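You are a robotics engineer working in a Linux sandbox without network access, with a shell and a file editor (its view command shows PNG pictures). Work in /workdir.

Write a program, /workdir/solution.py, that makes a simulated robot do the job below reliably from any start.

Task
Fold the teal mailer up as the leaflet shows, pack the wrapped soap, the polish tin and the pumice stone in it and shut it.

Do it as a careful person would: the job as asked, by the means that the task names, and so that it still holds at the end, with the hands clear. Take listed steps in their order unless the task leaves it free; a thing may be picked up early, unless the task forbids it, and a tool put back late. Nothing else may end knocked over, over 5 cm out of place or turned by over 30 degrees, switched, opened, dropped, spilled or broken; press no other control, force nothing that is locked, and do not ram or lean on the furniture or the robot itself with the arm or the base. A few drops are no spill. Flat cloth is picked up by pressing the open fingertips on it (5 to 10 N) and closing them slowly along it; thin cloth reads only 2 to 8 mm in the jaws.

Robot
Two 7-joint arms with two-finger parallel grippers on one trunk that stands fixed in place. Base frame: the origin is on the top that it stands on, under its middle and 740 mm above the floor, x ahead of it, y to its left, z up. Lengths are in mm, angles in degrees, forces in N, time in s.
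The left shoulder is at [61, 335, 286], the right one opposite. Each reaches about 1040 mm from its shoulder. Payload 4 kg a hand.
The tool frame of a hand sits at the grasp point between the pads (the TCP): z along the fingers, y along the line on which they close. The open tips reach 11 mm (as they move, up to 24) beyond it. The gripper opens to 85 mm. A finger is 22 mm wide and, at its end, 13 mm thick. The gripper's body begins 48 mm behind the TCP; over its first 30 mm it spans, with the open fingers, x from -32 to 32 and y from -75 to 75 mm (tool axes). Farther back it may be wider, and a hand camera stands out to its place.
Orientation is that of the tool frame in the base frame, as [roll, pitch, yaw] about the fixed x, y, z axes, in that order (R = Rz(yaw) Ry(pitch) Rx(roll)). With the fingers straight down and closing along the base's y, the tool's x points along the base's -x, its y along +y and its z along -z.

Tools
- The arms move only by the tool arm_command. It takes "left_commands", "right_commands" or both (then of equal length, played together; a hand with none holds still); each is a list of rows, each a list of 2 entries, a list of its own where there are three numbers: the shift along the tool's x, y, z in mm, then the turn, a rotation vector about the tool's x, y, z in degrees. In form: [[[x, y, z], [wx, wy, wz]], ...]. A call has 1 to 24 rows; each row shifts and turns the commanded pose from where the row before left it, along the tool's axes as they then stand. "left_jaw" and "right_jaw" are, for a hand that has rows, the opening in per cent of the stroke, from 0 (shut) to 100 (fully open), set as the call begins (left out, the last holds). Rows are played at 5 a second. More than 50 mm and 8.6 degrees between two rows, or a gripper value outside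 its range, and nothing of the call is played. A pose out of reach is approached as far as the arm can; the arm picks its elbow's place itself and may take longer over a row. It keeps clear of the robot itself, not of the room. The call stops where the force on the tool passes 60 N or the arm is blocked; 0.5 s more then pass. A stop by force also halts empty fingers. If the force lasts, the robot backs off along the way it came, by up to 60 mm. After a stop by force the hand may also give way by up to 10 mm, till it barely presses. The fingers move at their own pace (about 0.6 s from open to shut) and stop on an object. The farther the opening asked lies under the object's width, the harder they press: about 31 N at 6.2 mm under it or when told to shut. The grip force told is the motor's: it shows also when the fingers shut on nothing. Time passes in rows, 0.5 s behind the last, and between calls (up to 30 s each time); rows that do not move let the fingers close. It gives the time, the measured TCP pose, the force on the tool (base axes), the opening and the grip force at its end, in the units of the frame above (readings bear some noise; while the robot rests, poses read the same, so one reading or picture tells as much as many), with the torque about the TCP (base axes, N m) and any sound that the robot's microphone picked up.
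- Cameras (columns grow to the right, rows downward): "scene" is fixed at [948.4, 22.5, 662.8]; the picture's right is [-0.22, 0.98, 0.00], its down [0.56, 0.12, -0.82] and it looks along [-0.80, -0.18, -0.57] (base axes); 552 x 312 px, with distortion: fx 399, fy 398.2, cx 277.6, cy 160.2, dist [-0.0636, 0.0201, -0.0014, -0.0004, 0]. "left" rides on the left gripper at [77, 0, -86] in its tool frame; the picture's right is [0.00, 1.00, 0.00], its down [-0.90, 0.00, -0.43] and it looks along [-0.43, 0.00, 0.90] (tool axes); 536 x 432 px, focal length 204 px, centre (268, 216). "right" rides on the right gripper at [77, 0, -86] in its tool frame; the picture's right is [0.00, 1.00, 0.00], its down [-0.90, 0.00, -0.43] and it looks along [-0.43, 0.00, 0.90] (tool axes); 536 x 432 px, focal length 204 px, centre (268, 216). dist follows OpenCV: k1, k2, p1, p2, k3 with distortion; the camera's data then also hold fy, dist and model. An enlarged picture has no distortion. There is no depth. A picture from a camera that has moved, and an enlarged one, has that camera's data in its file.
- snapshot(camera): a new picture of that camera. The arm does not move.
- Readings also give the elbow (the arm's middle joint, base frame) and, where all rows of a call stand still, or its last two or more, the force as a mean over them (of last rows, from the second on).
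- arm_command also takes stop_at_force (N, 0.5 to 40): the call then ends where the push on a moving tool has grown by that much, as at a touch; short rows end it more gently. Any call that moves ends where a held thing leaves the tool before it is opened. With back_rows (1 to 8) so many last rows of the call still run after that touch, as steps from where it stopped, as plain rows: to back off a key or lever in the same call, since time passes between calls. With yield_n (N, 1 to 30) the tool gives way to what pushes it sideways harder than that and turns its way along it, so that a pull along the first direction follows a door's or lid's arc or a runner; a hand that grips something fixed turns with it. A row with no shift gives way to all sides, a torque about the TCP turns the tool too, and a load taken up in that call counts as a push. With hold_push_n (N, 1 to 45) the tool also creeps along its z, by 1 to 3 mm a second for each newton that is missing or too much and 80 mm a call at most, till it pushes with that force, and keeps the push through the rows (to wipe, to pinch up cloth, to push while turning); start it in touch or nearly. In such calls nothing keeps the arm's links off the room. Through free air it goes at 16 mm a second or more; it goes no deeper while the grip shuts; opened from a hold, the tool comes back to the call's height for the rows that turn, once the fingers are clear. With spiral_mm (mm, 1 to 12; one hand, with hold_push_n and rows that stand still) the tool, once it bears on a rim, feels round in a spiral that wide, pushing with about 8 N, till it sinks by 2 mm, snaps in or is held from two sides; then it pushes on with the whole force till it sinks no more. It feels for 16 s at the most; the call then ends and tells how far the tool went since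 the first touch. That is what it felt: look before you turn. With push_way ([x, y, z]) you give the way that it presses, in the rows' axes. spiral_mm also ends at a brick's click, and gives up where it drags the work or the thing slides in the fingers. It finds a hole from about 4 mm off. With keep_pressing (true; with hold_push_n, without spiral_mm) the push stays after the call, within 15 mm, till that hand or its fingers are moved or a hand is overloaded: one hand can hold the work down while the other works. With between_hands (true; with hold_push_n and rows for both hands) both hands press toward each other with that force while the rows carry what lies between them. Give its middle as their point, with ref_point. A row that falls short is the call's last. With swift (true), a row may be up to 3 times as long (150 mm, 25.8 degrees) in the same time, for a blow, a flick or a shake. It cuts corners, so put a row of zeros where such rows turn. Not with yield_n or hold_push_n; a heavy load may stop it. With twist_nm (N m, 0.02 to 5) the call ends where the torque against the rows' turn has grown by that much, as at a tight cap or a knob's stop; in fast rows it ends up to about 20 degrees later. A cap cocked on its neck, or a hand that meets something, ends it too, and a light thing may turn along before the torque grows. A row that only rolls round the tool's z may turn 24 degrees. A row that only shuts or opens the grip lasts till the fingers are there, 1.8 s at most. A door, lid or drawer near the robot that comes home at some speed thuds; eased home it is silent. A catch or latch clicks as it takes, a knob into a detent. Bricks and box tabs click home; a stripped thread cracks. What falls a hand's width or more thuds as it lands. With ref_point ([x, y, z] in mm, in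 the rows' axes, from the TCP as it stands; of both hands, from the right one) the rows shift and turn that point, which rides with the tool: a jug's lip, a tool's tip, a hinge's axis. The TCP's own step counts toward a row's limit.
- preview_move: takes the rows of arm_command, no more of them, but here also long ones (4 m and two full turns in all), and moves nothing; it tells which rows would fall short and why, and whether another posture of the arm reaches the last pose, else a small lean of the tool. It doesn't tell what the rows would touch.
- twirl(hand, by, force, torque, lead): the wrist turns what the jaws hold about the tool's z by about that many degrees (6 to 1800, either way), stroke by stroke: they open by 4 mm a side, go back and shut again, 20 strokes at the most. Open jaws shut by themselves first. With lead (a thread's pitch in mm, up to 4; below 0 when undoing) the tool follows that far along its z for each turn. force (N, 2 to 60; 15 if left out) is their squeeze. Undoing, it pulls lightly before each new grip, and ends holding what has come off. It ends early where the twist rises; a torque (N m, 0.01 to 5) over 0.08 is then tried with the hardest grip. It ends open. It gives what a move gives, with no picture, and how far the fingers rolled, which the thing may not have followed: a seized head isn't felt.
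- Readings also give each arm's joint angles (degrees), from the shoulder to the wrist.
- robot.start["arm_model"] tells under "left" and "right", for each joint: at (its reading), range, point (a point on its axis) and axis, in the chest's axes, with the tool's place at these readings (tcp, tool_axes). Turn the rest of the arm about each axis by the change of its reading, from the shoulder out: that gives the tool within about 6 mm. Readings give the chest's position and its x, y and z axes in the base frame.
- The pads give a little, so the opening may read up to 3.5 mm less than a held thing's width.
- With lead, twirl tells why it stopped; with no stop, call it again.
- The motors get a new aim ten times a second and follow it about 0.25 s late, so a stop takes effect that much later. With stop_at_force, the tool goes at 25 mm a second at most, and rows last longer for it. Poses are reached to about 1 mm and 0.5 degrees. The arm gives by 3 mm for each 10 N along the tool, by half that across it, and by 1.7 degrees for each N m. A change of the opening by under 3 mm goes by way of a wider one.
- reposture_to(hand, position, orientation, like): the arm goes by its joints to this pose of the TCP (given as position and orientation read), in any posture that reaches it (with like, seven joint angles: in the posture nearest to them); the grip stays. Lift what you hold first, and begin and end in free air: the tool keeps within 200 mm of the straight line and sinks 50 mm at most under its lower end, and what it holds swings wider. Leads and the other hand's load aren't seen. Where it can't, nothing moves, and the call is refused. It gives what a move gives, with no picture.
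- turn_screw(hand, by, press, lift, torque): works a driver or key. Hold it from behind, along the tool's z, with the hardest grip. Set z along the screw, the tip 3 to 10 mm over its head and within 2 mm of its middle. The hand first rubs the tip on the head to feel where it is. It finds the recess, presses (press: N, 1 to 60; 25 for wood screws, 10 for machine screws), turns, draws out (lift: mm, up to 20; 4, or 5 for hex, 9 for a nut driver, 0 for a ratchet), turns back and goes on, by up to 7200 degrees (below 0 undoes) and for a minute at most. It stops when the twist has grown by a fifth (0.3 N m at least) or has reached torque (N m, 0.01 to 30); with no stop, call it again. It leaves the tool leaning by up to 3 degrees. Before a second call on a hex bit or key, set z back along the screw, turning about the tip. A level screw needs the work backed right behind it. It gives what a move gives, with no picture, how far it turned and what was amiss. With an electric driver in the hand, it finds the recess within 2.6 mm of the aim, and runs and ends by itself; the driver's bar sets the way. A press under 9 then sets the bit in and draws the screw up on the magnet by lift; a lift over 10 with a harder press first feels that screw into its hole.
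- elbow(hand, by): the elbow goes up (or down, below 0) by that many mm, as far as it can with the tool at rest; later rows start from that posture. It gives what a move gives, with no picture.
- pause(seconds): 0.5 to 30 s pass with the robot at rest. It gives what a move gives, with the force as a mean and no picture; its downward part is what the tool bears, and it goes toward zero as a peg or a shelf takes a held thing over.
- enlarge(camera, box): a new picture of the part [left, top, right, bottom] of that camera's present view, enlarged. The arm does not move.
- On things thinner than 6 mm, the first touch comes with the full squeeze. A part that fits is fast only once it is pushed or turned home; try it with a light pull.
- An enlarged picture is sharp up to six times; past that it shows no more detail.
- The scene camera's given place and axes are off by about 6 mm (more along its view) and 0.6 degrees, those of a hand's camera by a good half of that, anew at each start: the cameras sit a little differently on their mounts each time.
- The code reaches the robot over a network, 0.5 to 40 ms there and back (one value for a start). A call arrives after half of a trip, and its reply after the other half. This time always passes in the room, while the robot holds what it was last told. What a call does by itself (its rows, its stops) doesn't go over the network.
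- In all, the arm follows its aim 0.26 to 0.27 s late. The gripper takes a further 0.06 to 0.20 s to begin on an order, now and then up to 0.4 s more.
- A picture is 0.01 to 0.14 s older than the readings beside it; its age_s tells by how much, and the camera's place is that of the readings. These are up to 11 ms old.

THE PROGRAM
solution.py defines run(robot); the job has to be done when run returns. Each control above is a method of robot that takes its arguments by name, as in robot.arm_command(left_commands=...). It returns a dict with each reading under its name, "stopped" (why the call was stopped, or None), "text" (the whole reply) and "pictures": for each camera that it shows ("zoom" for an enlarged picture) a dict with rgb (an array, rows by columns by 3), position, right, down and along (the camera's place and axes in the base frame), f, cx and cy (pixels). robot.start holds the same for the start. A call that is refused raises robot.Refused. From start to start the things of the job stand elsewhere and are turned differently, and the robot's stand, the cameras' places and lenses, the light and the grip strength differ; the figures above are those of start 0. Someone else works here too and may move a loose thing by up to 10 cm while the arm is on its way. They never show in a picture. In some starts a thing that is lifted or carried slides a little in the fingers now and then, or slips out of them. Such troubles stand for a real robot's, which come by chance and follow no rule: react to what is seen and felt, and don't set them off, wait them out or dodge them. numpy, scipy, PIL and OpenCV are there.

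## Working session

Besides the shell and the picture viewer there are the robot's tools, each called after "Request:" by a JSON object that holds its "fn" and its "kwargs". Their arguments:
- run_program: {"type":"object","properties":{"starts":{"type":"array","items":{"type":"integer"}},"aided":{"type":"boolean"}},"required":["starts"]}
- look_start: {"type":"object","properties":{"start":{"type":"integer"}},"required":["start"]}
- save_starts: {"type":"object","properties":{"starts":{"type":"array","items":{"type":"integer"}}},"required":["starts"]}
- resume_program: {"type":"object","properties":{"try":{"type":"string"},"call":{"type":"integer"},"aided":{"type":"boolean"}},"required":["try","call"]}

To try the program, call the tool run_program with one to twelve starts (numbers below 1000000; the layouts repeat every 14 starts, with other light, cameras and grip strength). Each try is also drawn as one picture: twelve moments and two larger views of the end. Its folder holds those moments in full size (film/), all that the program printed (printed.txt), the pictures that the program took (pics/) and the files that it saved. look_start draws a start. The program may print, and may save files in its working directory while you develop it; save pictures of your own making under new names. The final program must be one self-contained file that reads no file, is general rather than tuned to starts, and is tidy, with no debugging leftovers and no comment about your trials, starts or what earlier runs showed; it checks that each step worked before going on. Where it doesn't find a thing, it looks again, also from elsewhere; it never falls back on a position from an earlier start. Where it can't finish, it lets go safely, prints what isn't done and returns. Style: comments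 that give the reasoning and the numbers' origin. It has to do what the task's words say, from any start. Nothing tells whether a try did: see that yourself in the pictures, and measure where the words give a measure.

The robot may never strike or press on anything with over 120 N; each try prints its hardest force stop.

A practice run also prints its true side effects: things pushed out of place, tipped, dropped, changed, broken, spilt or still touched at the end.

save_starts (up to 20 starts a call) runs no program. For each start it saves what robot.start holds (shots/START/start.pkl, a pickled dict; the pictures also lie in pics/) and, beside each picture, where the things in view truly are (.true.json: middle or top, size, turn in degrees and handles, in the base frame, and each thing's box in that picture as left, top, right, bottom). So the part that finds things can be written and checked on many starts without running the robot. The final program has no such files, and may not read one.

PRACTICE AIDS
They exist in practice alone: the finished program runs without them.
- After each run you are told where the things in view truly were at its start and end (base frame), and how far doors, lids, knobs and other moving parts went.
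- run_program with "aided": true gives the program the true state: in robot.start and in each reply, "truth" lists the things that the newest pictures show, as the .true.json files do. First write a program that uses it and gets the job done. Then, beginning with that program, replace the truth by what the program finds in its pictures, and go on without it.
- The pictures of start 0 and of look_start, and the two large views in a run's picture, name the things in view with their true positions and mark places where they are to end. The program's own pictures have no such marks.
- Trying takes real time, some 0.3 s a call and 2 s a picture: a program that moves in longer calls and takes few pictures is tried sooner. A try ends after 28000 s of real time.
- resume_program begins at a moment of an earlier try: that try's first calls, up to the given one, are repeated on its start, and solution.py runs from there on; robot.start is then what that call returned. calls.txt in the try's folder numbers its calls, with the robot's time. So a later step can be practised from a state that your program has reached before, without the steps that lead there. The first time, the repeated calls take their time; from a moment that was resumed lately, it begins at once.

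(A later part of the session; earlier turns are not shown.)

```bash
cd /workdir && cat s/handle.py
```

```text
# ---------------------------------------------------------- holding and moving
def moved(frame, by):
    return shifted(frame[0], np.asarray(by, float)), *frame[1:]


def presses(rise=45, **choices):
    """Holds with the shut fingers standing on flat card; the hand comes from `rise` mm above."""
    def frames(c):
        R = tool(c.camera, c.forward, c.side)
        on = tips_at((c.u, c.v, 3 - (SHUT @ R.T)[:, 2].min()), R, 0), 0, {}
        return [moved(on, rise * Z), on]
    return options(frames, lambda c: (abs(c.forward) + abs(c.side)) / 100, lambda c: c, thickness=[0], **choices)


def astride(c):
    """The frames that take a standing wall between the fingers, 35 mm deep."""
    R = tool(c.camera, c.forward, c.side)
    on = tips_at((c.u, c.v, 26 + 11 * abs(R[2, 0])), R, c.thickness)
    return [(shifted(on, -55 * R[:, 2]), 60, {}), (on, 60, {}), (on, c.thickness, {})]


def pinches(sides=(), frames=astride):
    """Holds on the front wall, and on the finished side walls."""
    def some(**choices):
        return options(frames, lambda c: (abs(c.forward) + abs(c.side)) / 100, lambda c: c, **choices)
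    return (some(u=(-70, -35, 35, 70), v=[-56.5], camera=(0, 180), forward=[0], side=(0, -15, 15, -30, 30), thickness=[3])
            + some(u=[s * 100.3 for s in sides], v=(0, -20), camera=[-90], forward=(0, 15, 30), side=[0], thickness=[10]))


# How the hand may lean along a thing that it takes, and across it. Only the first three fit into the mailer.
LEANS = [(pitch, roll) for roll in (0, -12, 12) for pitch in (0, -15, 15, -30, 30, -42, 42)]


def grasp(lean, width):
    """In a thing's own frame: the fingers across it, their lowest corner 4 mm over the bench once they are shut on it."""
    R = tool(0, *lean[::-1])
    lowest_corner = 9 - 11 * abs(R[2, 0]) - width / 2 * abs(R[2, 1])
    return shifted(tips_at((0, 0, 9), R, width), R[:, 2] * (lowest_corner - 4) / -R[2, 2])


class Handler(Watch):
    """Takes holds, and moves the mailer and the goods about."""

    def __init__(self, rig):
        super().__init__(rig)
        self.load, self.sought, self.attempted, self.packed = None, None, None, {}

    def follow(self, hand, frames, mm, deg=3, **how):
        return self.rig.move({hand: [self.M.pose(frame[0]) for frame in frames]}, mm, deg, **how)

    def ease(self, hand, frames, mm, deg=3, **how):
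        """Follows frames that fold card. A crease takes under 5 N, so that a greater push means a jam."""
        if not self.follow(hand, frames, mm, deg, stop_at_force=22, **how):
            raise Failed("the card jams")

    def sides(self):
        return [s for s in (1, -1) if ("inner", s) in self.locked]

    def let_go(self, *hands):
        for hand in hands:
            grip, self.grips[hand] = self.grips[hand], None
            if grip and grip.thickness:
                self.rig.bear(hand, 0)
                self.rig.jaws(hand, 44, 2)
                self.rig.shift(hand, -60 * self.rig.aim[hand][1][:, 2], mm=20)
                if "front" not in self.locked:
                    self.folds["front"] = 82
            elif grip:
                self.rig.shift(hand, 45 * Z, mm=15)
            if grip:
                self.rig.trail[hand] = []

    def approach(self, hand, poses, width=None):
        """Takes a hand to the first of some poses, with the other one out of their way unless it holds the mailer."""
        if self.grips[other(hand)]:
            return self.travel(hand, poses, width)
        known = list(self.dead_ends)
        try:
            self.make_way(other(hand), poses)
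            self.travel(hand, poses, width)
        except NoWay:
            self.dead_ends = known
            with contextlib.suppress(NoWay):
                self.make_way(other(hand), poses, room=330)
            self.travel(hand, poses, width)

    def hover(self, hand, option):
        """Brings a hand to an option's first frame and looks from there. False if the mailer is not where it was."""
        before = self.M
        self.approach(hand, option.poses(before), option.frames[0][1])
        self.look(hand)
        return before.off(self.M.row)[0] < 14

    def take(self, hand, option):
        """Takes an option's hold, unless the hand has it."""
        rig, grip = self.rig, option.grip
        if self.grips[hand] != grip:
            self.let_go(hand)
            if not self.hover(hand, option):
                return False
            self.grips[hand] = grip
            self.follow(hand, option.frames[:1] + [moved(option.frames[1], 15 * Z)] * (not grip.thickness), 20)
            self.follow(hand, option.frames[1:2], 15 if grip.thickness else 6)
            if grip.thickness:
                rig.jaws(hand, 0, 4)
                self.folds["front"] = 90
        if grip.thickness and not 0.45 * grip.thickness < rig.width(hand) < grip.thickness + 2.5:
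            raise Failed("the wall is not between the fingers")
        return True

    def route(self, goal, wish):
        """The first leg of the mailer's best way to a place, if any: cost, places, hand and hold. `wish` is the next hold."""
        rest, holds = card(self.folds), pinches(self.sides())
        if self.folds.get("front", 0) < 45:
            holds = presses(u=(-60, 0, 60), v=[0], camera=(0, -90, 180, 90), forward=(0, 25), side=(-25, 0, 25))
        holds = [o for o in holds if gap(o.frames[-1][0], hull(60)[FINGERS:], rest) > 3]

        def hindrance(places):
            """What the card passes on its way. Carrying lets the lid sag, so that a close shave costs much."""
            margins = self.card_margins(places, rest)
            least, ends = margins.min(0), np.minimum(margins[0], margins[-1])
            shaves = np.where(least < ends - 2, np.maximum(0, least), 999)
            return np.where(least < np.minimum(0, margins[0] - 2), PRICE, 0).sum() + 2 * crowding(shaves)

        def leg(start, end):
            places = start.toward(end)
            costs = np.array([self.rate(o, places).max(1) + (start is self.M) * self.regrasp(o)[:, 0]
                              - 0.25 * np.array([end is goal and wish == (hand, o.grip) for hand in HANDS]) for o in holds])
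            k, h = np.unravel_index(costs.argmin(), costs.shape)
            return SimpleNamespace(cost=costs[k, h] + hindrance(places), places=places, hand=HANDS[h], hold=holds[k])

        best = leg(self.M, goal)
        if best.cost > 1.2:
            places = self.places()[0]
            places = places[np.minimum(self.M.off(places), goal.off(places)) > 45]
            stops = (Frame(*row) for row in places[np.argsort(self.M.off(places) + goal.off(places))][:1500:3])
            stops = (stop for stop in stops if hindrance(self.M.toward(stop)) + hindrance(stop.toward(goal)) < best.cost - 0.5)
            for stop in itertools.islice(stops, 25):
                first = leg(self.M, stop)
                first.cost += 0.5 + leg(stop, goal).cost if first.cost < best.cost else 0
                best = min(best, first, key=lambda way: way.cost)
        return best if best.cost < np.inf else None

    def bring(self, leg):
        rig, hand, goal = self.rig, leg.hand, Frame(*leg.places[-1])
        self.let_go(other(hand))
        if not self.take(hand, leg.hold):
            return
        if leg.hold.grip.thickness:
            rig.bear(hand, 0)
            held = self.M.local(rig.aim[hand])
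            path, push = [shifted(Frame(*row).pose(held), 3 * Z) for row in self.M.toward(goal)] + [goal.pose(held)], {}
        else:  # Flat card follows the fingers that press on it by three quarters of their way, once the arm has given by 10 mm.
            rig.bear(hand, 26)
            path = [shifted(rig.aim[hand], (goal.c - self.M.c) / 0.75 + 10 * unit(goal.c - self.M.c))]
            push = dict(hold_push_n=26, push_way=(-rig.aim[hand][1][2]).tolist())
        self.make_way(other(hand), path)
        rig.move({hand: path}, 7 if push else 14, 3, **push)
        self.M = goal
        if push:
            self.let_go(hand)
            rig.aim[hand] = rig.pose(hand)
        self.look(hand)

    def hold(self, hand, option, force):
        """Takes a hold and bears down on it. False if the mailer is not where it was."""
        taken = self.take(hand, option)
        if taken:
            self.rig.bear(hand, force)
        return taken

    def take_up(self, plan, force):
        """Puts both hands where a plan begins. False if the mailer is not where it was."""
        hand, holder, self.attempted = plan.hand, other(plan.hand), plan.work.choice
        for each, option in ((hand, plan.work), (holder, plan.hold)):
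            if not option or option.grip != self.grips[each]:
                self.let_go(each)
        if not plan.hold:
            return True
        if plan.work.grip:
            return self.hold(hand, plan.work, 0) and self.hold(holder, plan.hold, force)
        return self.hold(holder, plan.hold, force) and self.hover(hand, plan.work)

    def prepare(self, works, holds=(), force=15, **how):
        """Plans a step, clears its place, brings the mailer there and holds it. Gives the working hand and its choice."""
        shunned = []
        for turn in range(16):
            plan = self.choose(works, holds, reluctance=0.1 * turn, shunned=shunned, **how)
            hand, holder = plan.hand, other(plan.hand)
            clouds = [plan.moving] + [option.cloud for option in (plan.work, plan.hold) if option]
            used = [plan.place.out(points) for points in clouds]
            wish = (hand, plan.work.grip) if plan.work.grip else (holder, holds and plan.hold.grip)
            leg = None if plan.place is self.M else self.route(plan.place, wish)
            if leg:
                used += list(spread(np.vstack([leg.places[1:], plan.place.row]), lowest(card(self.folds))))
            margins = dict(zip(OBSTACLES, self.margins(np.vstack(used))))
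            blocking = min(THINGS, key=margins.get)
            with contextlib.suppress(NoWay):
                if not leg and plan.place is not self.M:
                    shunned.append(plan.place)
                elif margins[blocking] < -2:
                    if self.set_aside(blocking, np.vstack(used)):
                        continue
                    if self.cover(self.M.row, blocking)[0] > 0.4 and "exposed" not in how:
                        self.prepare(pinches(self.sides()), exposed=[blocking])
                    else:
                        shunned.append(plan.place)
                elif leg:
                    self.bring(leg)
                elif self.take_up(plan, force):
                    return hand, plan.work.choice
        raise Failed("the mailer does not come to rest at a good place")

    # ---- the goods
    def holds(self, point):
        return len(self.sides()) == 2 and all(abs(self.M.inv(point)[:2]) < (95, 55))

    def note(self, name, frame):
        """What lies in the mailer is noted in its frame, and goes along with it."""
        self.packed.pop(name, None)
        if frame and self.holds(frame.c):
            self.packed[name] = Frame(*self.M.inv(frame.c)[:2], frame.yaw - self.M.yaw)
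        super().note(name, None if name in self.packed else frame)

    def where(self, name):
        lying = self.packed.get(name)
        return Frame(*self.M.out(lying.c)[:2], self.M.yaw + lying.yaw) if lying else self.things[name]

    def picks(self, name, lean):
        """The way to take a thing with the hand at that lean, and the turns of its frame that look the same."""
        length, width, _ = THINGS[name]
        on = shifted(grasp(lean, width), 7 * Z * (name in self.packed)), width + (12 if name in self.packed else 17), {}
        turns = table([0], [0], range(0, 360, 180 if length > width else 30))
        return Option([moved(on, 95 * Z), on], abs(lean[0]) / 70 + abs(lean[1]) / 15), turns

    def cramped(self, option, place):
        """The cost of how near a hand comes to the card on its way down to a thing. A touch on the lid tips the mailer over."""
        (above, *rest), boxes = option.poses(Frame(*place)), hull(option.frames[1][1])[FINGERS:]
        cardboard = self.M.out(card(self.folds))
        return shortfall(min(gap(pose, boxes, cardboard) for pose in [above] + between(above, rest, 35, 10)) - 2, 15)

    def best_picks(self, name):
        """For each lean, the cost for each hand and the frame that goes with it."""
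        frame, found = self.where(name), {}
        self.mark(name, 999)
        for lean in LEANS:
            option, turns = self.picks(name, lean)
            places = frame.row + turns
            costs = self.rate(option, places)
            costs += [self.cramped(option, place) if np.isfinite(cost).any() else 0 for place, cost in zip(places, costs.T)]
            found[lean] = costs.min(1), [Frame(*row) for row in places[costs.argmin(1)]]
        self.note(name, frame)
        return found

    def spot(self, name, views, centre, far, height=0):
        """Looks for a thing within `far` mm of a point."""
        boxed = far < 40 and self.holds(centre)
        panels = dict(zip(PANELS, folded(CORNERS, self.folds)))
        for view in views * boxed:  # what the near walls hide is not missing
            view.open *= view.shadow([self.M.out(panels[wall]) for wall in self.locked - {"back"}]) == 0
        looks = [likeness(view, name, self.tints, boxed) for view in views]
        allowed = self.near & (size(BENCH.xy - centre[:2]) < far)
        frame, score = find(views, looks, name, Chart(centre, far + 64, 4), allowed, height + 3 * boxed)
        if score > SURE:
            self.note(name, frame)
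        return score > SURE

    def pick(self, name, hand, lean):
        """Takes up a thing. False if it has been moved so far that this has to be planned anew."""
        rig, (length, width, _), option = self.rig, THINGS[name], self.picks(name, lean)[0]
        aimed = self.best_picks(name)[lean][1][HANDS.index(hand)]
        self.let_go(*HANDS)
        self.approach(hand, option.poses(aimed), option.frames[0][1])
        far = 30 if name in self.packed else 140
        for height in (35, 22, 22, 22):  # down to just over the thing, aiming anew from each picture
            views = [self.snap(hand), self.zoom(aimed.c, 150)]  # glare may blind the hand's camera
            if not any(self.spot(name, some, aimed.c, far) for some in (views, views[1:])) and self.sought != name:
                self.seek(name)
                return False
            seen = self.where(name)
            seen = Frame(*seen.c[:2], aimed.yaw + (length > width) * wrap(2 * (seen.yaw - aimed.yaw)) / 2)
            off, aimed, pose = aimed.off(seen.row)[0], seen, option.poses(seen)[1]
            if off > 40 or off > 4 and not rig.reaches(hand, [pose]):
                return False
            rig.move({hand: [shifted(pose, Z * height)]}, 20)
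            if height < 35 and off < 12:
                break
        self.sought = None
        if not rig.move({hand: [pose]}, 5, stop_at_force=10):
            raise Failed(f"the fingers came down on something at the {name}")
        rig.jaws(hand, 0, 4)
        if not self.carries(name, hand):
            rig.jaws(hand, option.frames[1][1])
            raise Failed(f"the fingers missed the {name}")
        self.note(name, None)
        rig.loaded, self.load = hand, (name, aimed, option)
        rig.shift(hand, 40 * Z, mm=12)
        self.check_load(name)
        return True

    def carries(self, name, hand):
        return -7 < self.rig.width(hand) - THINGS[name][1] < 5

    def slid(self, name, view, lean):
        """How far a held thing is from where it was to be gripped. At least one of its ends shows against the teal under it."""
        (p, R), (q, Q) = self.rig.pose(self.rig.loaded), grasp(lean, THINGS[name][1])
        lying, found = R @ Q.T, []
        for way, height in ((1, 2), (-1, 18)):  # the camera sees the near end's lower edge and the far end's upper one
            line = p + (np.outer(way * np.arange(90), U) + height * Z - q) @ lying.T
            teal = sample(view.vote, view.project(line)[None])[0] > 0
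            found += [way * (teal.argmax() - THINGS[name][0] / 2)] * bool(teal.any())
        off = min(found, key=abs, default=0)
        if abs(off) > 20:
            raise Failed(f"the {name} has slid in the fingers")
        return off * lying[:, 0]

    def check_load(self, name):
        if not self.carries(name, self.rig.loaded):
            raise Failed(f"the {name} is not between the fingers")

    def unload(self):
        """After a failure: puts a held thing back where it was taken. One that has slipped out is looked for under the hand."""
        rig, hand, (name, frame, option) = self.rig, self.rig.loaded, self.load
        try:
            self.check_load(name)
            self.put(name, hand, option, frame)
        except Failed:
            if self.carries(name, hand):
                raise
            rig.loaded = None
            self.note(name, Frame(*rig.aim[hand][0][:2], frame.yaw))
            self.seek(name)

    def put(self, name, hand, option, frame):
        poses = option.poses(frame)
        self.approach(hand, poses)
        self.set_down(name, hand, poses[1])
        self.note(name, frame)
        self.rig.move({hand: poses[:1]}, 20)

    def set_down(self, name, hand, pose, spare=12):
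        """Lowers a held thing till it touches, at most `spare` mm above its pose, and lets go. Gives that height."""
        rig = self.rig
        if not rig.move({hand: [shifted(pose, spare * Z)]}, 10, stop_at_force=6):
            raise Failed(f"the {name} comes down on something")
        self.check_load(name)
        rig.move({hand: [pose]}, 4, stop_at_force=6)
        rig.jaws(hand, THINGS[name][1] + 8)
        rig.loaded = None
        self.note(name, Frame(*pose[0][:2], bearing(np.cross(pose[1][:, 1], Z))))
        return max(0, rig.aim[hand][0][2] - pose[0][2])

    def seek(self, name):
        """Looks for a thing from all round its last place."""
        centre, self.sought = self.where(name).c, None
        if not self.spot(name, self.round_trip(centre, 260), centre, 400):
            raise Failed(f"the {name} is not to be found")
        self.sought = name

    def draw_out(self, name):
        """A thing may get pushed under a foot of the robot. A fingertip on its outer end drags it out. False if it lies free."""
        def dragging(camera, lean):
            on = tips_at((0, 11 * cs(lean), 18 + 11 * sn(lean)), tool(camera, lean), 0), 0, {}
            return Option([moved(on, (0, -20, 50)), on, moved(on, -85 * V)], lean / 100)

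        rig, frame, (length, width, _) = self.rig, self.where(name), THINGS[name]
        foot = min((p * (1, 1, 0) for p in (Z, *rig.shoulder.values())), key=lambda p: size(p - frame.c))
        beside = footprint(name, frame.inv(foot))
        if beside > 100 or beside > 52 and min(costs.min() for costs, _ in self.best_picks(name).values()) < 3:
            return False
        rim, away = frame.out(lifted(outline(name), 0)), unit(frame.c - foot)
        inner = frame.out(lifted(outline(name) * (1 - 16 / length, 1 - 16 / width), 0))
        places = (*inner[(inner @ away).argmax(), :2], bearing(away) + 90) + table([0], [0], range(-45, 46, 15))
        ends = rim + 85 * np.array([heading(yaw - 90) for yaw in places[:, 2]])[:, None]
        ways = [dragging(camera, lean) for camera in (90, -90) for lean in (25, 40, 52)]
        self.mark(name, 999)
        costs = np.array([self.rate(way, places) for way in ways]) + self.room_at(ends)
        self.note(name, frame)
        best = cheapest(costs, lambda k, h, i: self.cramped(ways[k], places[i]))
        if best is None:
            return False
        hand, (above, on, end) = HANDS[best[1]], ways[best[0]].poses(Frame(*places[best[2]]))
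        self.let_go(*HANDS)
        self.approach(hand, [above, on, end], 0)
        rig.move({hand: [shifted(on, 8 * Z)]}, 15)
        if not rig.move({hand: [shifted(on, -6 * Z)]}, 3, stop_at_force=4):
            rig.move({hand: [shifted(rig.aim[hand], end[0] - on[0])]}, 5, hold_push_n=8, push_way=(-on[1][2]).tolist())
            rig.aim[hand] = rig.pose(hand)
        rig.shift(hand, 70 * Z, mm=20)
        if not self.spot(name, [self.snap(hand), self.zoom(end[0], 150)], end[0], 140):
            self.seek(name)
        return True

    def room_at(self, points):
        """What it costs to have one of the goods at each set of points, from what stands near and from the card."""
        margins, cardboard = self.margins(points), cKDTree(self.M.out(lowest(card(self.folds)))[:, :2])
        return (shortfall(margins[:, -len(THINGS):].min(1), 30) + crowding(margins)
                + shortfall(cardboard.query(points[..., :2])[0].min(1) - 8, 30))

    def free_spots(self, name, used):
        """Places for a thing on the bare bench, what they cost, and what nearness to the points that are `used` adds to that."""
        frame, (length, width, _) = self.where(name), THINGS[name]
        roomy = ndimage.distance_transform_edt(self.bare & self.near) * BENCH.step > length / 2
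        places = (lifted(BENCH.xy[::5, ::5][roomy[::5, ::5]], 0)[:, None] + table([0], [0], range(0, 360, 45))).reshape(-1, 3)
        with_fingers = np.vstack([outline(name) * (1, k) for k in (0, 1, 1 + 50 / width)])
        around = spread(places, lifted(with_fingers, 5))
        self.mark(name, 999)
        costs = self.room_at(around) + size(places[:, :2] - frame.c[:2]) / 800
        behind_lid = (places[:, 1] * self.M.c[1] > 0) * (abs(places[:, 1]) < 335) * ramp(places[:, 0], 100, 0)
        costs += 3 * behind_lid  # it will bar the way there
        places, around, costs = (values[costs < 6] for values in (places, around, costs))
        takes = self.rate(self.picks(name, LEANS[0])[0], places)
        self.note(name, frame)
        away = cKDTree(used[used[:, 2] < 28, :2]).query(around[:, :2 * len(outline(name)), :2])[0].min(1)
        # A spot that is still in the way serves to pass the thing on to the other hand.
        return places, costs + np.minimum(takes.min(0) + shortfall(away - 10, 130), 4 + takes.max(0) + self.awkward(name))

    def awkward(self, name):
        """No cost if one of the hands has trouble taking a thing, else an endless one."""
        return 0 if np.min([costs for costs, _ in self.best_picks(name).values()], 0).max() > 1.2 else np.inf

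    def set_aside(self, name, used):
        """Moves a thing out of the way. False if there is no spot for it."""
        if self.draw_out(name):
            return True
        picks, (places, base) = self.best_picks(name), self.free_spots(name, used)
        ways = [self.picks(name, lean)[0] for lean in LEANS]
        costs = np.array([self.rate(way, places) + picks[lean][0][:, None] + base for way, lean in zip(ways, LEANS)])
        best = cheapest(costs, lambda k, h, i: self.cramped(ways[k], places[i]))
        if best is None:
            return False
        k, h, _ = best
        if not self.pick(name, HANDS[h], LEANS[k]):
            return True
        for _ in range(5):
            best = cheapest(self.rate(ways[k], places)[h] + base, lambda i: self.cramped(ways[k], places[i]))
            with contextlib.suppress(NoWay):
                if best:
                    self.put(name, HANDS[h], ways[k], Frame(*places[best]))
                    return True
        raise Failed(f"the {name} can't be set aside")
```

```bash
cd /workdir && cat s/watch.py; sed -n 1,140p s/eyes.py
```

```text
# ------------------------------------------------------------------ looking
class Watch(Space):
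    """Keeps what is known of the mailer and the goods up to date."""

    def __init__(self, rig):
        super().__init__(rig)
        self.mounts, self.tints, self.views = {camera: np.zeros(6) for camera in (*HANDS, "scene")}, {}, []
        self.scene, self.near, self.locked = self.view("scene", rig.robot.start["pictures"]["scene"]), None, set()

    def view(self, camera, picture):
        return View(camera, picture, self.mounts[camera], self.rig.parts(camera))

    def snap(self, camera):
        return self.view(camera, self.rig.robot.snapshot(camera=camera)["pictures"][camera])

    def zoom(self, point, mm):
        """The scene camera's picture of so many mm round a point."""
        shape = np.array(self.scene.teal.shape[::-1])
        half = np.minimum(shape / 2, shape / shape[1] * mm * self.scene.f[0] / max(1, self.scene.depth(point)))
        middle = np.clip(self.scene.project(point), half, shape - half)
        box = np.concatenate([middle - half, middle + half]).astype(int).tolist()
        return self.view("scene", self.rig.robot.enlarge(camera="scene", box=box)["pictures"]["zoom"])

    def peer(self, hand, target, turn, height):
        """A picture of a point, from as near as the hand gets to that side of it (0 is the far one)."""
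        azimuth = bearing(target - self.rig.shoulder[hand]) + turn
        ideal = Frame(*(target + heading(azimuth) * (height - 130) / 2)[:2], azimuth)
        places = ideal.row + table(range(-300, 301, 30), range(-300, 301, 30), (-20, 0, 20))
        costs = ideal.off(places) / 200
        best = Frame(*places[(costs + self.rate(Option([((Z * height, tool(0)), 85, {})]), places)[HANDS.index(hand)]).argmin()])
        self.make_way(other(hand), [best.pose((Z * height, tool(0)))])
        self.go_to_best(hand, places, height, costs)
        return self.snap(hand)

    def round_trip(self, target, height):
        """Pictures of a point from three sides by each hand, and from the scene camera."""
        views = []
        for hand, turn in itertools.product(HANDS, (80, 0, -80)):
            with contextlib.suppress(Failed):
                views.append(self.peer(hand, target, turn * (1 if hand == "left" else -1), height + abs(turn) * 0.7))
        return views + [self.snap("scene")]

    def survey(self):
        """Finds the blank, calibrates the cameras on it, and charts the bench and the goods."""
        def most_teal():
            teal = ndimage.uniform_filter(blend(self.views, [view.teal for view in self.views], BENCH, 0)[0], 260 // BENCH.step)
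            teal[BENCH.xy[..., 0] < 60] = 0  # the leaflet, which is teal too, stands behind the mast
            return lifted(BENCH.xy.reshape(-1, 2)[teal.argmax()] if teal.max() > 0.1 else (300, 0), 0)

        self.views += [self.snap(camera) for camera in self.mounts]
        self.mark("room", 980 - size(BENCH.xy - most_teal()[:2]))  # the bench ends at a wall, a good metre from the blank
        self.rig.unwind()
        self.views += self.round_trip(most_teal(), 205)
        # The cameras' tolerances are the robot's data: along the view they are worse.
        tolerances = np.array([6, 6, 10, 0.6, 0.6, 0.6])
        mounts = [(mount, tolerances * (1 if camera == "scene" else 0.6)) for camera, mount in self.mounts.items()]
        guess = search(self.views[-7:], most_teal(), {}, 130, range(0, 360, 10))[0]
        M, _, share = fit(self.views[-7:], guess, {}, 12, mounts=mounts)
        if share < 0.7:
            self.views = []
            raise Failed("the flat blank was not found")
        self.M = M
        self.tints = {camera: bench_tint([view for view in self.views if view.camera == camera], M) for camera in self.mounts}
        self.normal, self.edge, bare, taken = bench_layout(self.views, self.tints, M)
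        # The goods lie within reach of the blank. The leaflets stand in a row, 482 mm from the edge.
        self.near = (size(BENCH.xy - M.c[:2]) < 560) & (self.depth(BENCH.xy) > 15) & (self.depth(BENCH.xy) < 465)
        for name in THINGS:
            frame, score = find(self.views, [likeness(view, name, self.tints) for view in self.views], name, BENCH, self.near)
            if score < SURE:
                raise Failed(f"the {name} was not found")
            self.note(name, frame)
            its = footprint(name, frame.inv(lifted(BENCH.xy, 0))) < 24
            taken, bare = taken & ~its, bare | its
        # A neighbour's board reaches to the back of the bench, also where the arms hide it.
        along = ((BENCH.xy @ np.cross(Z, self.normal)[:2] + 1200) / 6).astype(int)
        taken = ndimage.binary_opening(taken) & (self.depth(BENCH.xy) < 450)
        taken |= (np.bincount(along.ravel(), taken.ravel()) > 20)[along] & (self.depth(BENCH.xy) > 0)
        for name in ("boards", "rods"):
            self.mark(name, ndimage.distance_transform_edt(~taken) * BENCH.step - 2)
        self.mark("leaflets", 482 - self.depth(BENCH.xy))
        self.bare = bare & ~taken

    def look(self, *hands, states=({},)):
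        """Fits the mailer to new pictures. `states` are the folds that it may have by now, the expected ones first."""
        self.views = [self.snap(hand) for hand in hands] + [self.zoom(self.M.out((0, 40, 30)), 250)]
        self.rig.trail.update({hand: [self.rig.aim[hand]] for hand in hands})
        expected = {**self.folds, **states[0]}

        def fitted(M, doubt):
            folds = likeliest(self.views, M, expected, states)
            return fit(self.views, M, folds, doubt, {name: 4 for name in folds if name not in self.locked})

        (M, folds, share), loose = fitted(self.M, 4), not any(self.grips.values())
        if share < 0.65 and loose:  # it may have been moved, by up to 100 mm
            elsewhere = fitted(search(self.views, self.M.c, expected, 132, self.M.yaw + np.arange(-40, 41, 8))[0], 8)
            M, folds, share = elsewhere if elsewhere[2] > share + 0.1 else (M, folds, share)
        if self.M.off(M.row)[0] > 8:  # the folds were judged from the wrong place
            M, folds, share = fitted(M, 3)
        if share < (0.5 if loose else 0.35):
            raise Failed("the mailer is not to be made out")
        self.M, self.folds = M, folds

    def reassess(self):
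        """After a failure the mailer may lie elsewhere, and any flap may stand at any angle. Looks from all round."""
        views, folds, angles = self.round_trip(self.M.out((0, 40, 0)), 260), self.folds, range(-35, 106, 7)
        changes = [[{"back": a, "lid": b} for a in ((84, 89) if "back" in self.locked else angles[5:]) for b in angles],
                   [{"front": a} for a in angles[5:]], [{"tuck": a} for a in angles]]
        for s in (1, -1):
            changes.append([{("outer", s): a, ("top", s): b, ("inner", s): b} for a in angles[5:-2] for b in angles[5:-2:2]])
            changes += [[{(flap, s): a} for a in angles] for flap in ("wing", "back ear", "front ear")]
        guess = search(views, self.M.c, folds, 132, self.M.yaw + np.arange(-40, 41, 8))[0]
        M = min((fit(views, frame, folds, 8)[0] for frame in (self.M, guess)), key=lambda frame: mismatch(views, frame, folds))
        for count in (2, len(changes)):  # the large panels first
            for states in changes[:count]:
                if set(states[0]) - self.locked:
                    folds = likeliest(views, M, folds, [{}, *states], 1)
            M, folds, share = fit(views, M, folds, 6, {name: 5 for name in folds if name not in self.locked})
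        if share > 0.4:
            self.views, self.M, self.folds = views, M, folds


# ------------------------------------------------------------------- seeing
class Chart:
    """A grid on the bench."""

    def __init__(self, centre, half, step):
        self.step, self.corner = step, np.array(centre[:2], float) - half
        self.shape = tuple((np.full(2, 2) * half / step + 1).astype(int))
        self.xy = np.stack(np.indices(self.shape), -1) * step + self.corner

    def read(self, values, points):
        i = np.clip(((points[..., :2] - self.corner) / self.step + 0.5).astype(int), 0, np.array(self.shape) - 1)
        return values[i[..., 0], i[..., 1]]


BENCH = Chart((250, 0), (500, 850), 4)  # all that the hands reach


def paint(mask, outlines):
    for corners in outlines:
        if len(corners) > 2:
            cv2.fillConvexPoly(mask, cv2.convexHull(np.clip(8 * corners, -1e5, 1e5).astype(np.int32)), 1, shift=3)
    return mask


def sample(image, pixels):
    """Values at rows of pixels; 0 outside the picture."""
    return cv2.remap(image, np.float32(pixels), None, cv2.INTER_LINEAR) if len(pixels) else np.zeros(pixels.shape[:-1])


class View:
    """A picture. `mount` is how its camera sits other than told: three shifts (mm) and three turns (degrees)."""

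    def __init__(self, camera, picture, mount, robot_parts):
        self.camera, self.mount = camera, mount
        self.position = np.array(picture["position"], float)
        self.axes = np.array([picture["right"], picture["down"], picture["along"]], float)
        self.f = np.array([picture["f"], picture.get("fy") or picture["f"]])
        self.centre = np.array([picture["cx"], picture["cy"]])
        self.rgb = np.array(picture["rgb"], np.float32)
        if picture.get("dist") is not None:
            lens = np.array([[self.f[0], 0, self.centre[0]], [0, self.f[1], self.centre[1]], [0, 0, 1]])
            self.rgb = cv2.undistort(self.rgb, lens, np.array(picture["dist"], float))
        r, g, b = np.moveaxis(cv2.GaussianBlur(self.rgb, (0, 0), 0.7), -1, 0)
        # (g - r) / (g + r) is 0.2 and more on the card, also in shade, and below 0.05 on bench, floor and robot.
        self.green = g - r
        self.teal = (g - r > 0.1 * (g + r) + 2) & (abs(b - g) < 0.17 * g + 3)
        self.tint = np.dstack([np.log((r + 8) / (g + 8)), np.log((b + 8) / (g + 8))])
        robot = paint(np.zeros(g.shape, np.uint8), [self.project(p[self.depth(p) > 15]) for p in robot_parts])
        self.open = np.float32(cv2.dilate(robot, np.ones((9, 9), np.uint8)) == 0)
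        self.open[[0, -1]] = self.open[:, [0, -1]] = 0
        self.vote = np.where(self.teal, 1, -self.open)

    def depth(self, points):
        return (points - self.position) @ self.axes[2]

    def project(self, points):
        d = ((points - self.position) @ self.axes.T - self.mount[:3]) @ Rotation.from_rotvec(self.mount[3:], True).as_matrix()
        return d[..., :2] / np.maximum(d[..., 2:], 1) * self.f + self.centre

    def shadow(self, corners):
        """Which pixels the panels cover."""
        outlines = np.split(self.project(np.vstack(corners)), np.cumsum([len(c) for c in corners]))
        return paint(np.zeros(self.teal.shape, np.uint8), outlines)

    def edges(self, rim, corners, reach):
        """Looks for the card's outline up to `reach` mm beside where the model has it.

        Gives the rim points that should show, on which face of the card, the way out in the picture, the
        size of a pixel in mm, and the pixels where the outline is (nan where none was found)."""
        pixels, depth, covered = self.project(rim), self.depth(rim[:, 0]), np.float32(self.shadow(corners))
        out = (pixels[:, 2] - pixels[:, 0])[:, ::-1] * (1, -1)
        out /= size(out)[:, None] + 1e-9
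        ahead, behind = (sample(covered, pixels[:, :1] + way * out[:, None]) for way in (4, -4))
        out *= np.where(ahead < behind, 1, -1)
        thick, points = ((pixels[:, 1] - pixels[:, 0]) * out).sum(1), np.arange(len(rim))
        probes = pixels[points, 1 * (thick > 0), None] + np.array([[-3], [2.5], [6]]) * out[:, None]
        index = np.flatnonzero((abs(sample(covered, probes) - (1, 0, 0)).sum(1) < 0.2)
                               & (sample(self.open, probes)[:, 1] > 0.9) & (depth > 40))
        # From near by, the cut edge shows its bare flutes, and the teal ends at the face that is turned to the camera.
        face = 1 * (np.where(abs(thick) > 2.5, ((rim[:, 1] - rim[:, 0]) * (self.position - rim[:, 0])).sum(1), thick) > 0)
        at, out, pixel = pixels[points, face][index], out[index], depth[index] / self.f[0]
        steps = np.arange(-45, 45.1, 0.5)
        line = at[:, None] + steps[:, None] * out[:, None]
        drop = -ndimage.gaussian_filter1d(sample(self.green, line), 2, axis=1, order=1)
        teal, other_stuff = sample(self.vote, line) > 0, sample(self.vote, line) < 0
        away = abs(steps) / np.maximum(2.5, reach / pixel)[:, None]
        score = drop * np.roll(teal, 6, 1) * np.roll(other_stuff, -6, 1) * np.maximum(0, 1 - away ** 2) ** 0.2
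        peak = drop * (abs(steps - steps[score.argmax(1), None]) < 1.1)
        peak = np.maximum(0, peak - 0.8 * peak.max(1, keepdims=True)) + 1e-9
        found = at + out * (peak @ steps / peak.sum(1))[:, None]
        found[score.max(1) < 1] = np.nan
        return index, face[index], out, pixel, found


def shape_of(M, folds):
    """The card's rim points (lower face, upper face, a step along the rim) and its panels' corners, in the base frame."""
    return M.out(np.vstack(folded(RIMS, folds))), [M.out(corners) for corners in folded(CORNERS, folds)]


def search(views, centre, folds, far, turns):
    """The places within `far` mm where the card would lie on most teal, best first."""
    points, chart = card(folds)[::11], Chart(centre, far, 12)
    found = []
    for yaw in turns:
        spots = points @ rot(Z, yaw).T + lifted(chart.xy.reshape(-1, 1, 2), 0)
        score = sum(sample(view.vote, view.project(spots)).mean(1) for view in views)
        found.append((score.max(), Frame(*chart.xy.reshape(-1, 2)[score.argmax()], yaw)))
    return [M for _, M in sorted(found, key=lambda f: -f[0])]


def fit(views, M, folds, doubt, loose=None, mounts=()):
    """Draws the model's outline onto the outline in the pictures.

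    `doubt` (mm) and `loose` (degrees for each fold) say how far it may be off; `mounts` are cameras
    to calibrate, each with its tolerances. Gives place, folds and the share of the outline that fits."""
    loose = loose or {}
    first = np.concatenate([[*M.c[:2], M.yaw], [folds.get(name, 0) for name in loose], *[m for m, _ in mounts]])
    sigma = np.concatenate([[doubt, doubt, doubt / 2], list(loose.values()), *[s for _, s in mounts]])

    def take(x):
        for i, (mount, _) in enumerate(mounts):
            mount[:] = x[3 + len(loose) + 6 * i:][:6]
        return Frame(*x[:3]), {**folds, **dict(zip(loose, x[3:]))}

    def misses(rim, matches):
        return np.concatenate([((view.project(rim[i, face]) - found) * out).sum(1) * pixel
                               for view, (i, face, out, pixel, found) in zip(views, matches)])

    x = first.copy()
    for reach in np.geomspace(max(3 * doubt, 1.5 * max([0, *loose.values()]), 6), 3, 7):
        rim, corners = shape_of(*take(x))
        matches = [view.edges(rim, corners, reach) for view in views]
        miss = misses(rim, matches)
        slopes = np.column_stack([misses(shape_of(*take(x + 0.05 * d))[0], matches) - miss for d in np.eye(len(x))]) / 0.05
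        good = np.isfinite(miss)
        # Neighbouring rim points err together, so that each counts like one of 3 mm or 2 pixels.
        noise = np.hypot(3, 2 * np.concatenate([m[3] for m in matches]))[good]
        step = np.zeros(len(x))
```

```bash
cd /workdir && sed -n 140,280p s/eyes.py
```

```text
        step = np.zeros(len(x))
        for _ in range(5):
            weight = 1 / noise ** 2 / (1 + ((miss[good] + slopes[good] @ step) / (reach / 2.5)) ** 2)
            weighted = slopes[good].T * weight
            step = np.linalg.solve(weighted @ slopes[good] + np.diag(sigma ** -2),
                                   (first - x) / sigma ** 2 - weighted @ miss[good])
        x += step
    return *take(x), float((abs(miss[good]) < 2.5).sum() / (len(miss) + 10))


def mismatch(views, M, folds):
    """The area (cm2, the mean of the views) where model and teal differ."""
    corners = [M.out(corners) for corners in folded(CORNERS, folds)]
    areas = [view.open[view.shadow(corners) != view.teal].sum() * (view.depth(M.c) / view.f[0]) ** 2 for view in views]
    return np.mean(areas) / 100


def likeliest(views, M, folds, states, reluctance=0):
    """The folds with that one of some changes which explains the teal best; a large change has to explain more."""
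    def cost(state):
        change = sum(abs(angle - folds.get(name, 0)) for name, angle in state.items())
        return mismatch(views, M, {**folds, **state}) + change / 100 + reluctance * bool(state)
    return {**folds, **min(states, key=cost)}


def round_blank(view, M):
    """The pixels that show the bench just beside the flat blank."""
    beside = ndimage.distance_transform_edt(view.shadow(shape_of(M, {})[1]) == 0) * view.depth(M.c) / view.f[0]
    return (beside > 10) & (beside < 50) & (view.vote < 0)


def bench_tint(views, M):
    """The colour that one camera gives the bench: the commonest one round the flat blank."""
    colours = np.vstack([view.tint[round_blank(view, M)] for view in views])
    tint = np.median(colours, 0)
    for _ in range(3):
        tint = np.median(colours[size(colours - tint) < 0.08], 0)
    return tint


def blend(views, images, chart, z):
    """The mean of images on a level plane, the sharper ones counting more, and where any shows it with under 5 mm a pixel."""
    total, count, points = 0, 0, lifted(chart.xy, z)
    for view, image in zip(views, images):
        pixels, sharpness = view.project(points), view.position[2] * view.f[0] / ((points - view.position) ** 2).sum(2)
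        weight = (sample(view.open, pixels) > 0.99) * sharpness ** 2
        total, count = total + weight[..., None] * np.atleast_3d(sample(np.float32(image), pixels)), count + weight
    seen = count > 0.2 ** 2
    return *np.moveaxis(total, 2, 0) / np.where(seen, count, np.inf), seen


def bench_layout(views, tints, M):
    """The bench's near edge (outward normal, distance), and the cells of BENCH that are bare and that are taken."""
    def unlike_bench(view, shade):
        """Shade leaves the bench's tint within 0.04, and the neighbours' boards are 0.15 off."""
        light, beside = np.log(view.rgb.sum(2) + 24), round_blank(view, M)
        darker = np.percentile(light[beside], 65) - light if beside.any() else 0
        return ramp(np.hypot(size(view.tint - tints[view.camera]), shade * darker), 0.04, 0.12)

    # The room's floor may have the bench's tint, so for the edge brightness counts too.
    (strange, seen), (beyond, _) = (blend(views, [unlike_bench(view, shade) for view in views], BENCH, 0) for shade in (0, 0.25))
    blank = paint(np.zeros(BENCH.shape, np.uint8), [(c[:, :2] - BENCH.corner)[:, ::-1] / BENCH.step for c in shape_of(M, {})[1]])
    blank = ndimage.binary_dilation(blank, iterations=3)
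    near = seen & ~blank & (size(BENCH.xy - M.c[:2]) < 550)
    places, gain, lines = BENCH.xy[near] - M.c[:2], beyond[near] - 0.5, []
    for angle in np.arange(-45, 45, 0.5):  # the longest line before the blank with bench on this side and other colours beyond
        normal = heading(M.yaw - 90 + angle)
        profile = np.cumsum(np.bincount(np.maximum(places @ normal[:2], 0).astype(int), gain, 400)[:400])
        step = profile[60:] + profile[:-60] - 2 * profile[30:-30]
        lines.append((step.max(), normal, M.c @ normal + 30 + step.argmax()))
    _, normal, distance = max(lines, key=lambda line: line[0])
    distance -= 2  # the bench's front face has the colour of its top
    on_bench = BENCH.xy @ normal[:2] < distance - 10
    return normal, distance, on_bench & (blank | seen & (strange < 0.5)), on_bench & ~blank & (strange > 0.7)


# length, width, and the height at which a thing's colour gives its middle from any side; all are 18 mm tall
THINGS = {"wrapped soap": (88, 50, 9), "polish tin": (54, 54, 14), "pumice stone": (80, 36, 10)}
SURE = 0.35  # the least score for a find: a thing in plain view gets 0.5 to 0.8, bare bench about 0


def likeness(view, name, tints, boxed=False):
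    """How much each pixel looks like a thing (cream, blue, or speckled grey), and how much it speaks against an outline of it.

    Glare can wash out these colours, but not the card's: in the mailer, whatever is not teal counts too."""
    red, blue = np.moveaxis(view.tint - tints[view.camera], -1, 0)
    yellowish = ramp(blue, -0.06, -0.14)  # like the soap, and the neighbours' wooden boards
    if name == "wrapped soap":
        like = yellowish * ramp(red + 0.2 * blue, 0.08, 0.03) * ~view.teal
    elif name == "polish tin":
        glaring = ramp(blue, 0.05, 0.11) * ramp(red, -0.02, -0.06) * ~view.teal
        like = np.maximum(ramp(blue, 0.22, 0.34) * ramp(red, -0.1, -0.2), 0.7 * glaring)
    else:
        light = cv2.GaussianBlur(np.log(view.rgb.sum(2) + 30), (0, 0), 0.6)
        speckle = cv2.medianBlur(abs(light - cv2.medianBlur(light, 5)), 5)
        like = ramp(speckle, 0.006, 0.018) * ramp(np.hypot(red, blue), 0.16, 0.1)
    like = np.maximum(like, 0.7 * boxed * ~view.teal)
    return np.dstack([like, np.maximum(like, 0.5 * yellowish)])


def footprint(name, xy):
    """Distance from a thing's outline, for points in its own frame; below 0 inside."""
    length, width, _ = THINGS[name]
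    if length == width:
        return size(xy[..., :2]) - width / 2
    over = abs(xy[..., :2]) - (length / 2, width / 2)
    return size(np.maximum(over, 0)) + np.minimum(over.max(-1), 0)


def outline(name):
    """Points round a thing, in its own frame."""
    length, width, _ = THINGS[name]
    if length == width:
        return np.array([heading(angle)[:2] for angle in range(0, 360, 20)]) * width / 2
    return along_outline(np.array([(-1, -1), (1, -1), (1, 1), (-1, 1)]) * (length / 2, width / 2), 15)


def find(views, looks, name, chart, allowed, above=0):
    """Where a thing's shape is most filled with its look and least ringed by it or by wood. Gives place and score (1 at best)."""
    turns = np.arange(0, 180, 10) if THINGS[name][0] > THINGS[name][1] else np.zeros(1)
    for ring_from in (4, 0):  # first the right spot, then the exact place
        like, unlike, seen = blend(views, looks, chart, THINGS[name][2] + above)
        window, best = Chart((0, 0), 64, chart.step), (-np.inf,)
        barred = 1.0 * ~BENCH.read(allowed, chart.xy)
        for yaw in turns:
            beside, score = footprint(name, window.xy @ rot(Z, yaw)[:2, :2]), -barred
            inside = ramp(beside / chart.step, 0.5, -0.5)
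            for image, part in ((like, inside), (-unlike, (1 - inside) * (beside > ring_from - 1) * (beside < ring_from + 14))):
                total, shown = (cv2.filter2D(np.float32(a), -1, part / part.sum(), borderType=cv2.BORDER_CONSTANT)
                                for a in (image, seen))
                # What is mostly hidden scores less, but its exact place must not be drawn toward the open.
                score = score + total / np.maximum(shown, 0.6 if ring_from else np.sqrt(0.6 * np.maximum(shown, 0.02)))
            best = max(best, (score.max(), *chart.xy.reshape(-1, 2)[score.argmax()], yaw))
        chart, turns = Chart(best[1:3], 76, 1), best[3] + (np.arange(-8, 8.1, 1) if len(turns) > 1 else turns)
    return Frame(*best[1:]), best[0]
```

```bash
cd /workdir && cat dev/edge.py | head -30; cat mont.py | head -30; ls runs/091_start110/pics | grep -E '^(59|60)' ; sed -n '590,606p' runs/091_start110/calls.txt | cut -c1-160
```

```text
import sys,glob,json,os; A=sys.argv[1:]; __name__='x'; exec(open('/workdir/dev/lk.py').read())
def surveys():
    seen={}
    for d in sorted(glob.glob('/workdir/runs/*_start*')):
        if os.path.exists(d+'/state02.pkl') and os.path.exists(d+'/pics/001_left.png') and os.path.exists(d+'/start.pkl'): seen[int(d.split('start')[1])]=d
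    return seen
def views_of(d):
    st=pickle.load(open(d+'/start.pkl','rb')); S=pickle.load(open(d+'/state02.pkl','rb')); g=Rig(SimpleNamespace(start=st)); out=[]
    for f in sorted(glob.glob(d+'/pics/*.json')):
        if 'true' in f or os.path.basename(f).startswith('000'): continue
        cam=f.split('_')[-1][:-5]; p=json.load(open(f)); p['rgb']=cv2.imread(f[:-4]+'png')[...,::-1]
        parts=[tube(Z*0,Z*55,52),tube(np.array([-25,0,55]),np.array([-115,0,700]),30)]+[tube(s*(1,1,0),s,52) for s in g.shoulder.values()]
        if cam!='scene':
            r,dn,al=(np.array(p[k]) for k in('right','down','along')); R=np.column_stack([-.9*dn-.43*al,r,-.43*dn+.9*al]); q=np.array(p['position'])-R@(77,0,-86)
            parts+=list(points_on(hull(85)[:-5])@R.T+q)
        out.append(View(cam,p,S[1]['mounts'][cam],parts))
        if sum(v.camera=='scene' for v in out)==2: break
    return out,Frame(*S[2]),S[1],S[5]
if A and A[0]=='list':
    for n,d in sorted(surveys().items(),key=lambda x:(x[0]%14,x[0])):
        try:
            S=pickle.load(open(d+'/state02.pkl','rb')); print(n%14,n,round(bearing(S[1]['normal']),1),round(S[1]['edge']),end=' | ')
        except Exception as e: print(n,'ERR',e,end=' | ')
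import sys,glob
from PIL import Image, ImageDraw
def mont(files,out,cols=3,scale=1.0):
    ims=[Image.open(f).convert('RGB') for f in files]
    ims=[i.resize((int(i.width*scale),int(i.height*scale)),Image.LANCZOS) for i in ims]
    W=max(i.width for i in ims);H=max(i.height for i in ims)
    rows=(len(ims)+cols-1)//cols
    m=Image.new('RGB',(W*cols,H*rows))
    for k,(i,f) in enumerate(zip(ims,files)):
        m.paste(i,((k%cols)*W,(k//cols)*H))
        ImageDraw.Draw(m).text(((k%cols)*W+3,(k//cols)*H+3),f.split('/')[-1],fill=(255,255,0))
    m.save(out)
if __name__=='__main__':
    mont(sys.argv[4:],sys.argv[1],int(sys.argv[2]),float(sys.argv[3]))
597_left.json
597_left.png
598_zoom.json
598_zoom.png
602_left.json
602_left.png
603_zoom.json
603_zoom.png
590 750.6 s snapshot
591 751.5 s elbow
592 751.5 s preview_move
593 751.5 s preview_move
594 754.1 s arm_command
595 754.9 s elbow
596 755.0 s snapshot
597 755.0 s snapshot
598 758.1 s elbow
599 758.1 s preview_move
600 758.1 s preview_move
601 761.6 s arm_command
602 762.4 s arm_command
603 763.2 s elbow
604 763.2 s preview_move
605 763.2 s preview_move
606 766.4 s arm_command
```

```bash
cd /workdir && P=runs/091_start110/pics; python3 mont.py /tmp/m.png 2 1.0 $P/597_left.png $P/598_zoom.png $P/602_left.png $P/603_zoom.png; ls $P | tail -n +1 | grep png | sed -n '150,190p' | tr '\n' ' '; cat b
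```

```text
#!/bin/bash
# b [RESUME_DIR STEP [STOP]] : dev build
cd /workdir
if [ -n "$2" ] && [ "$1" != "-" ]; then d=$(ls -d runs/$1_start* | head -1); [ -d "runs/$1" ] && d=runs/$1; echo "RESUME=('$d',$2); STOP=${3:-99}" > /tmp/cfg.py; python3 -c "
import pickle;print('$d call',pickle.load(open('$d/state%02d.pkl'%$2,'rb'))[0])"; else echo "STOP=${2:-99}" > /tmp/cfg.py; fi
./mk s/geo.py s/rig.py s/eyes.py s/plan.py s/watch.py s/handle.py s/steps.py dev/dbg.py /tmp/cfg.py dev/tail.py
```

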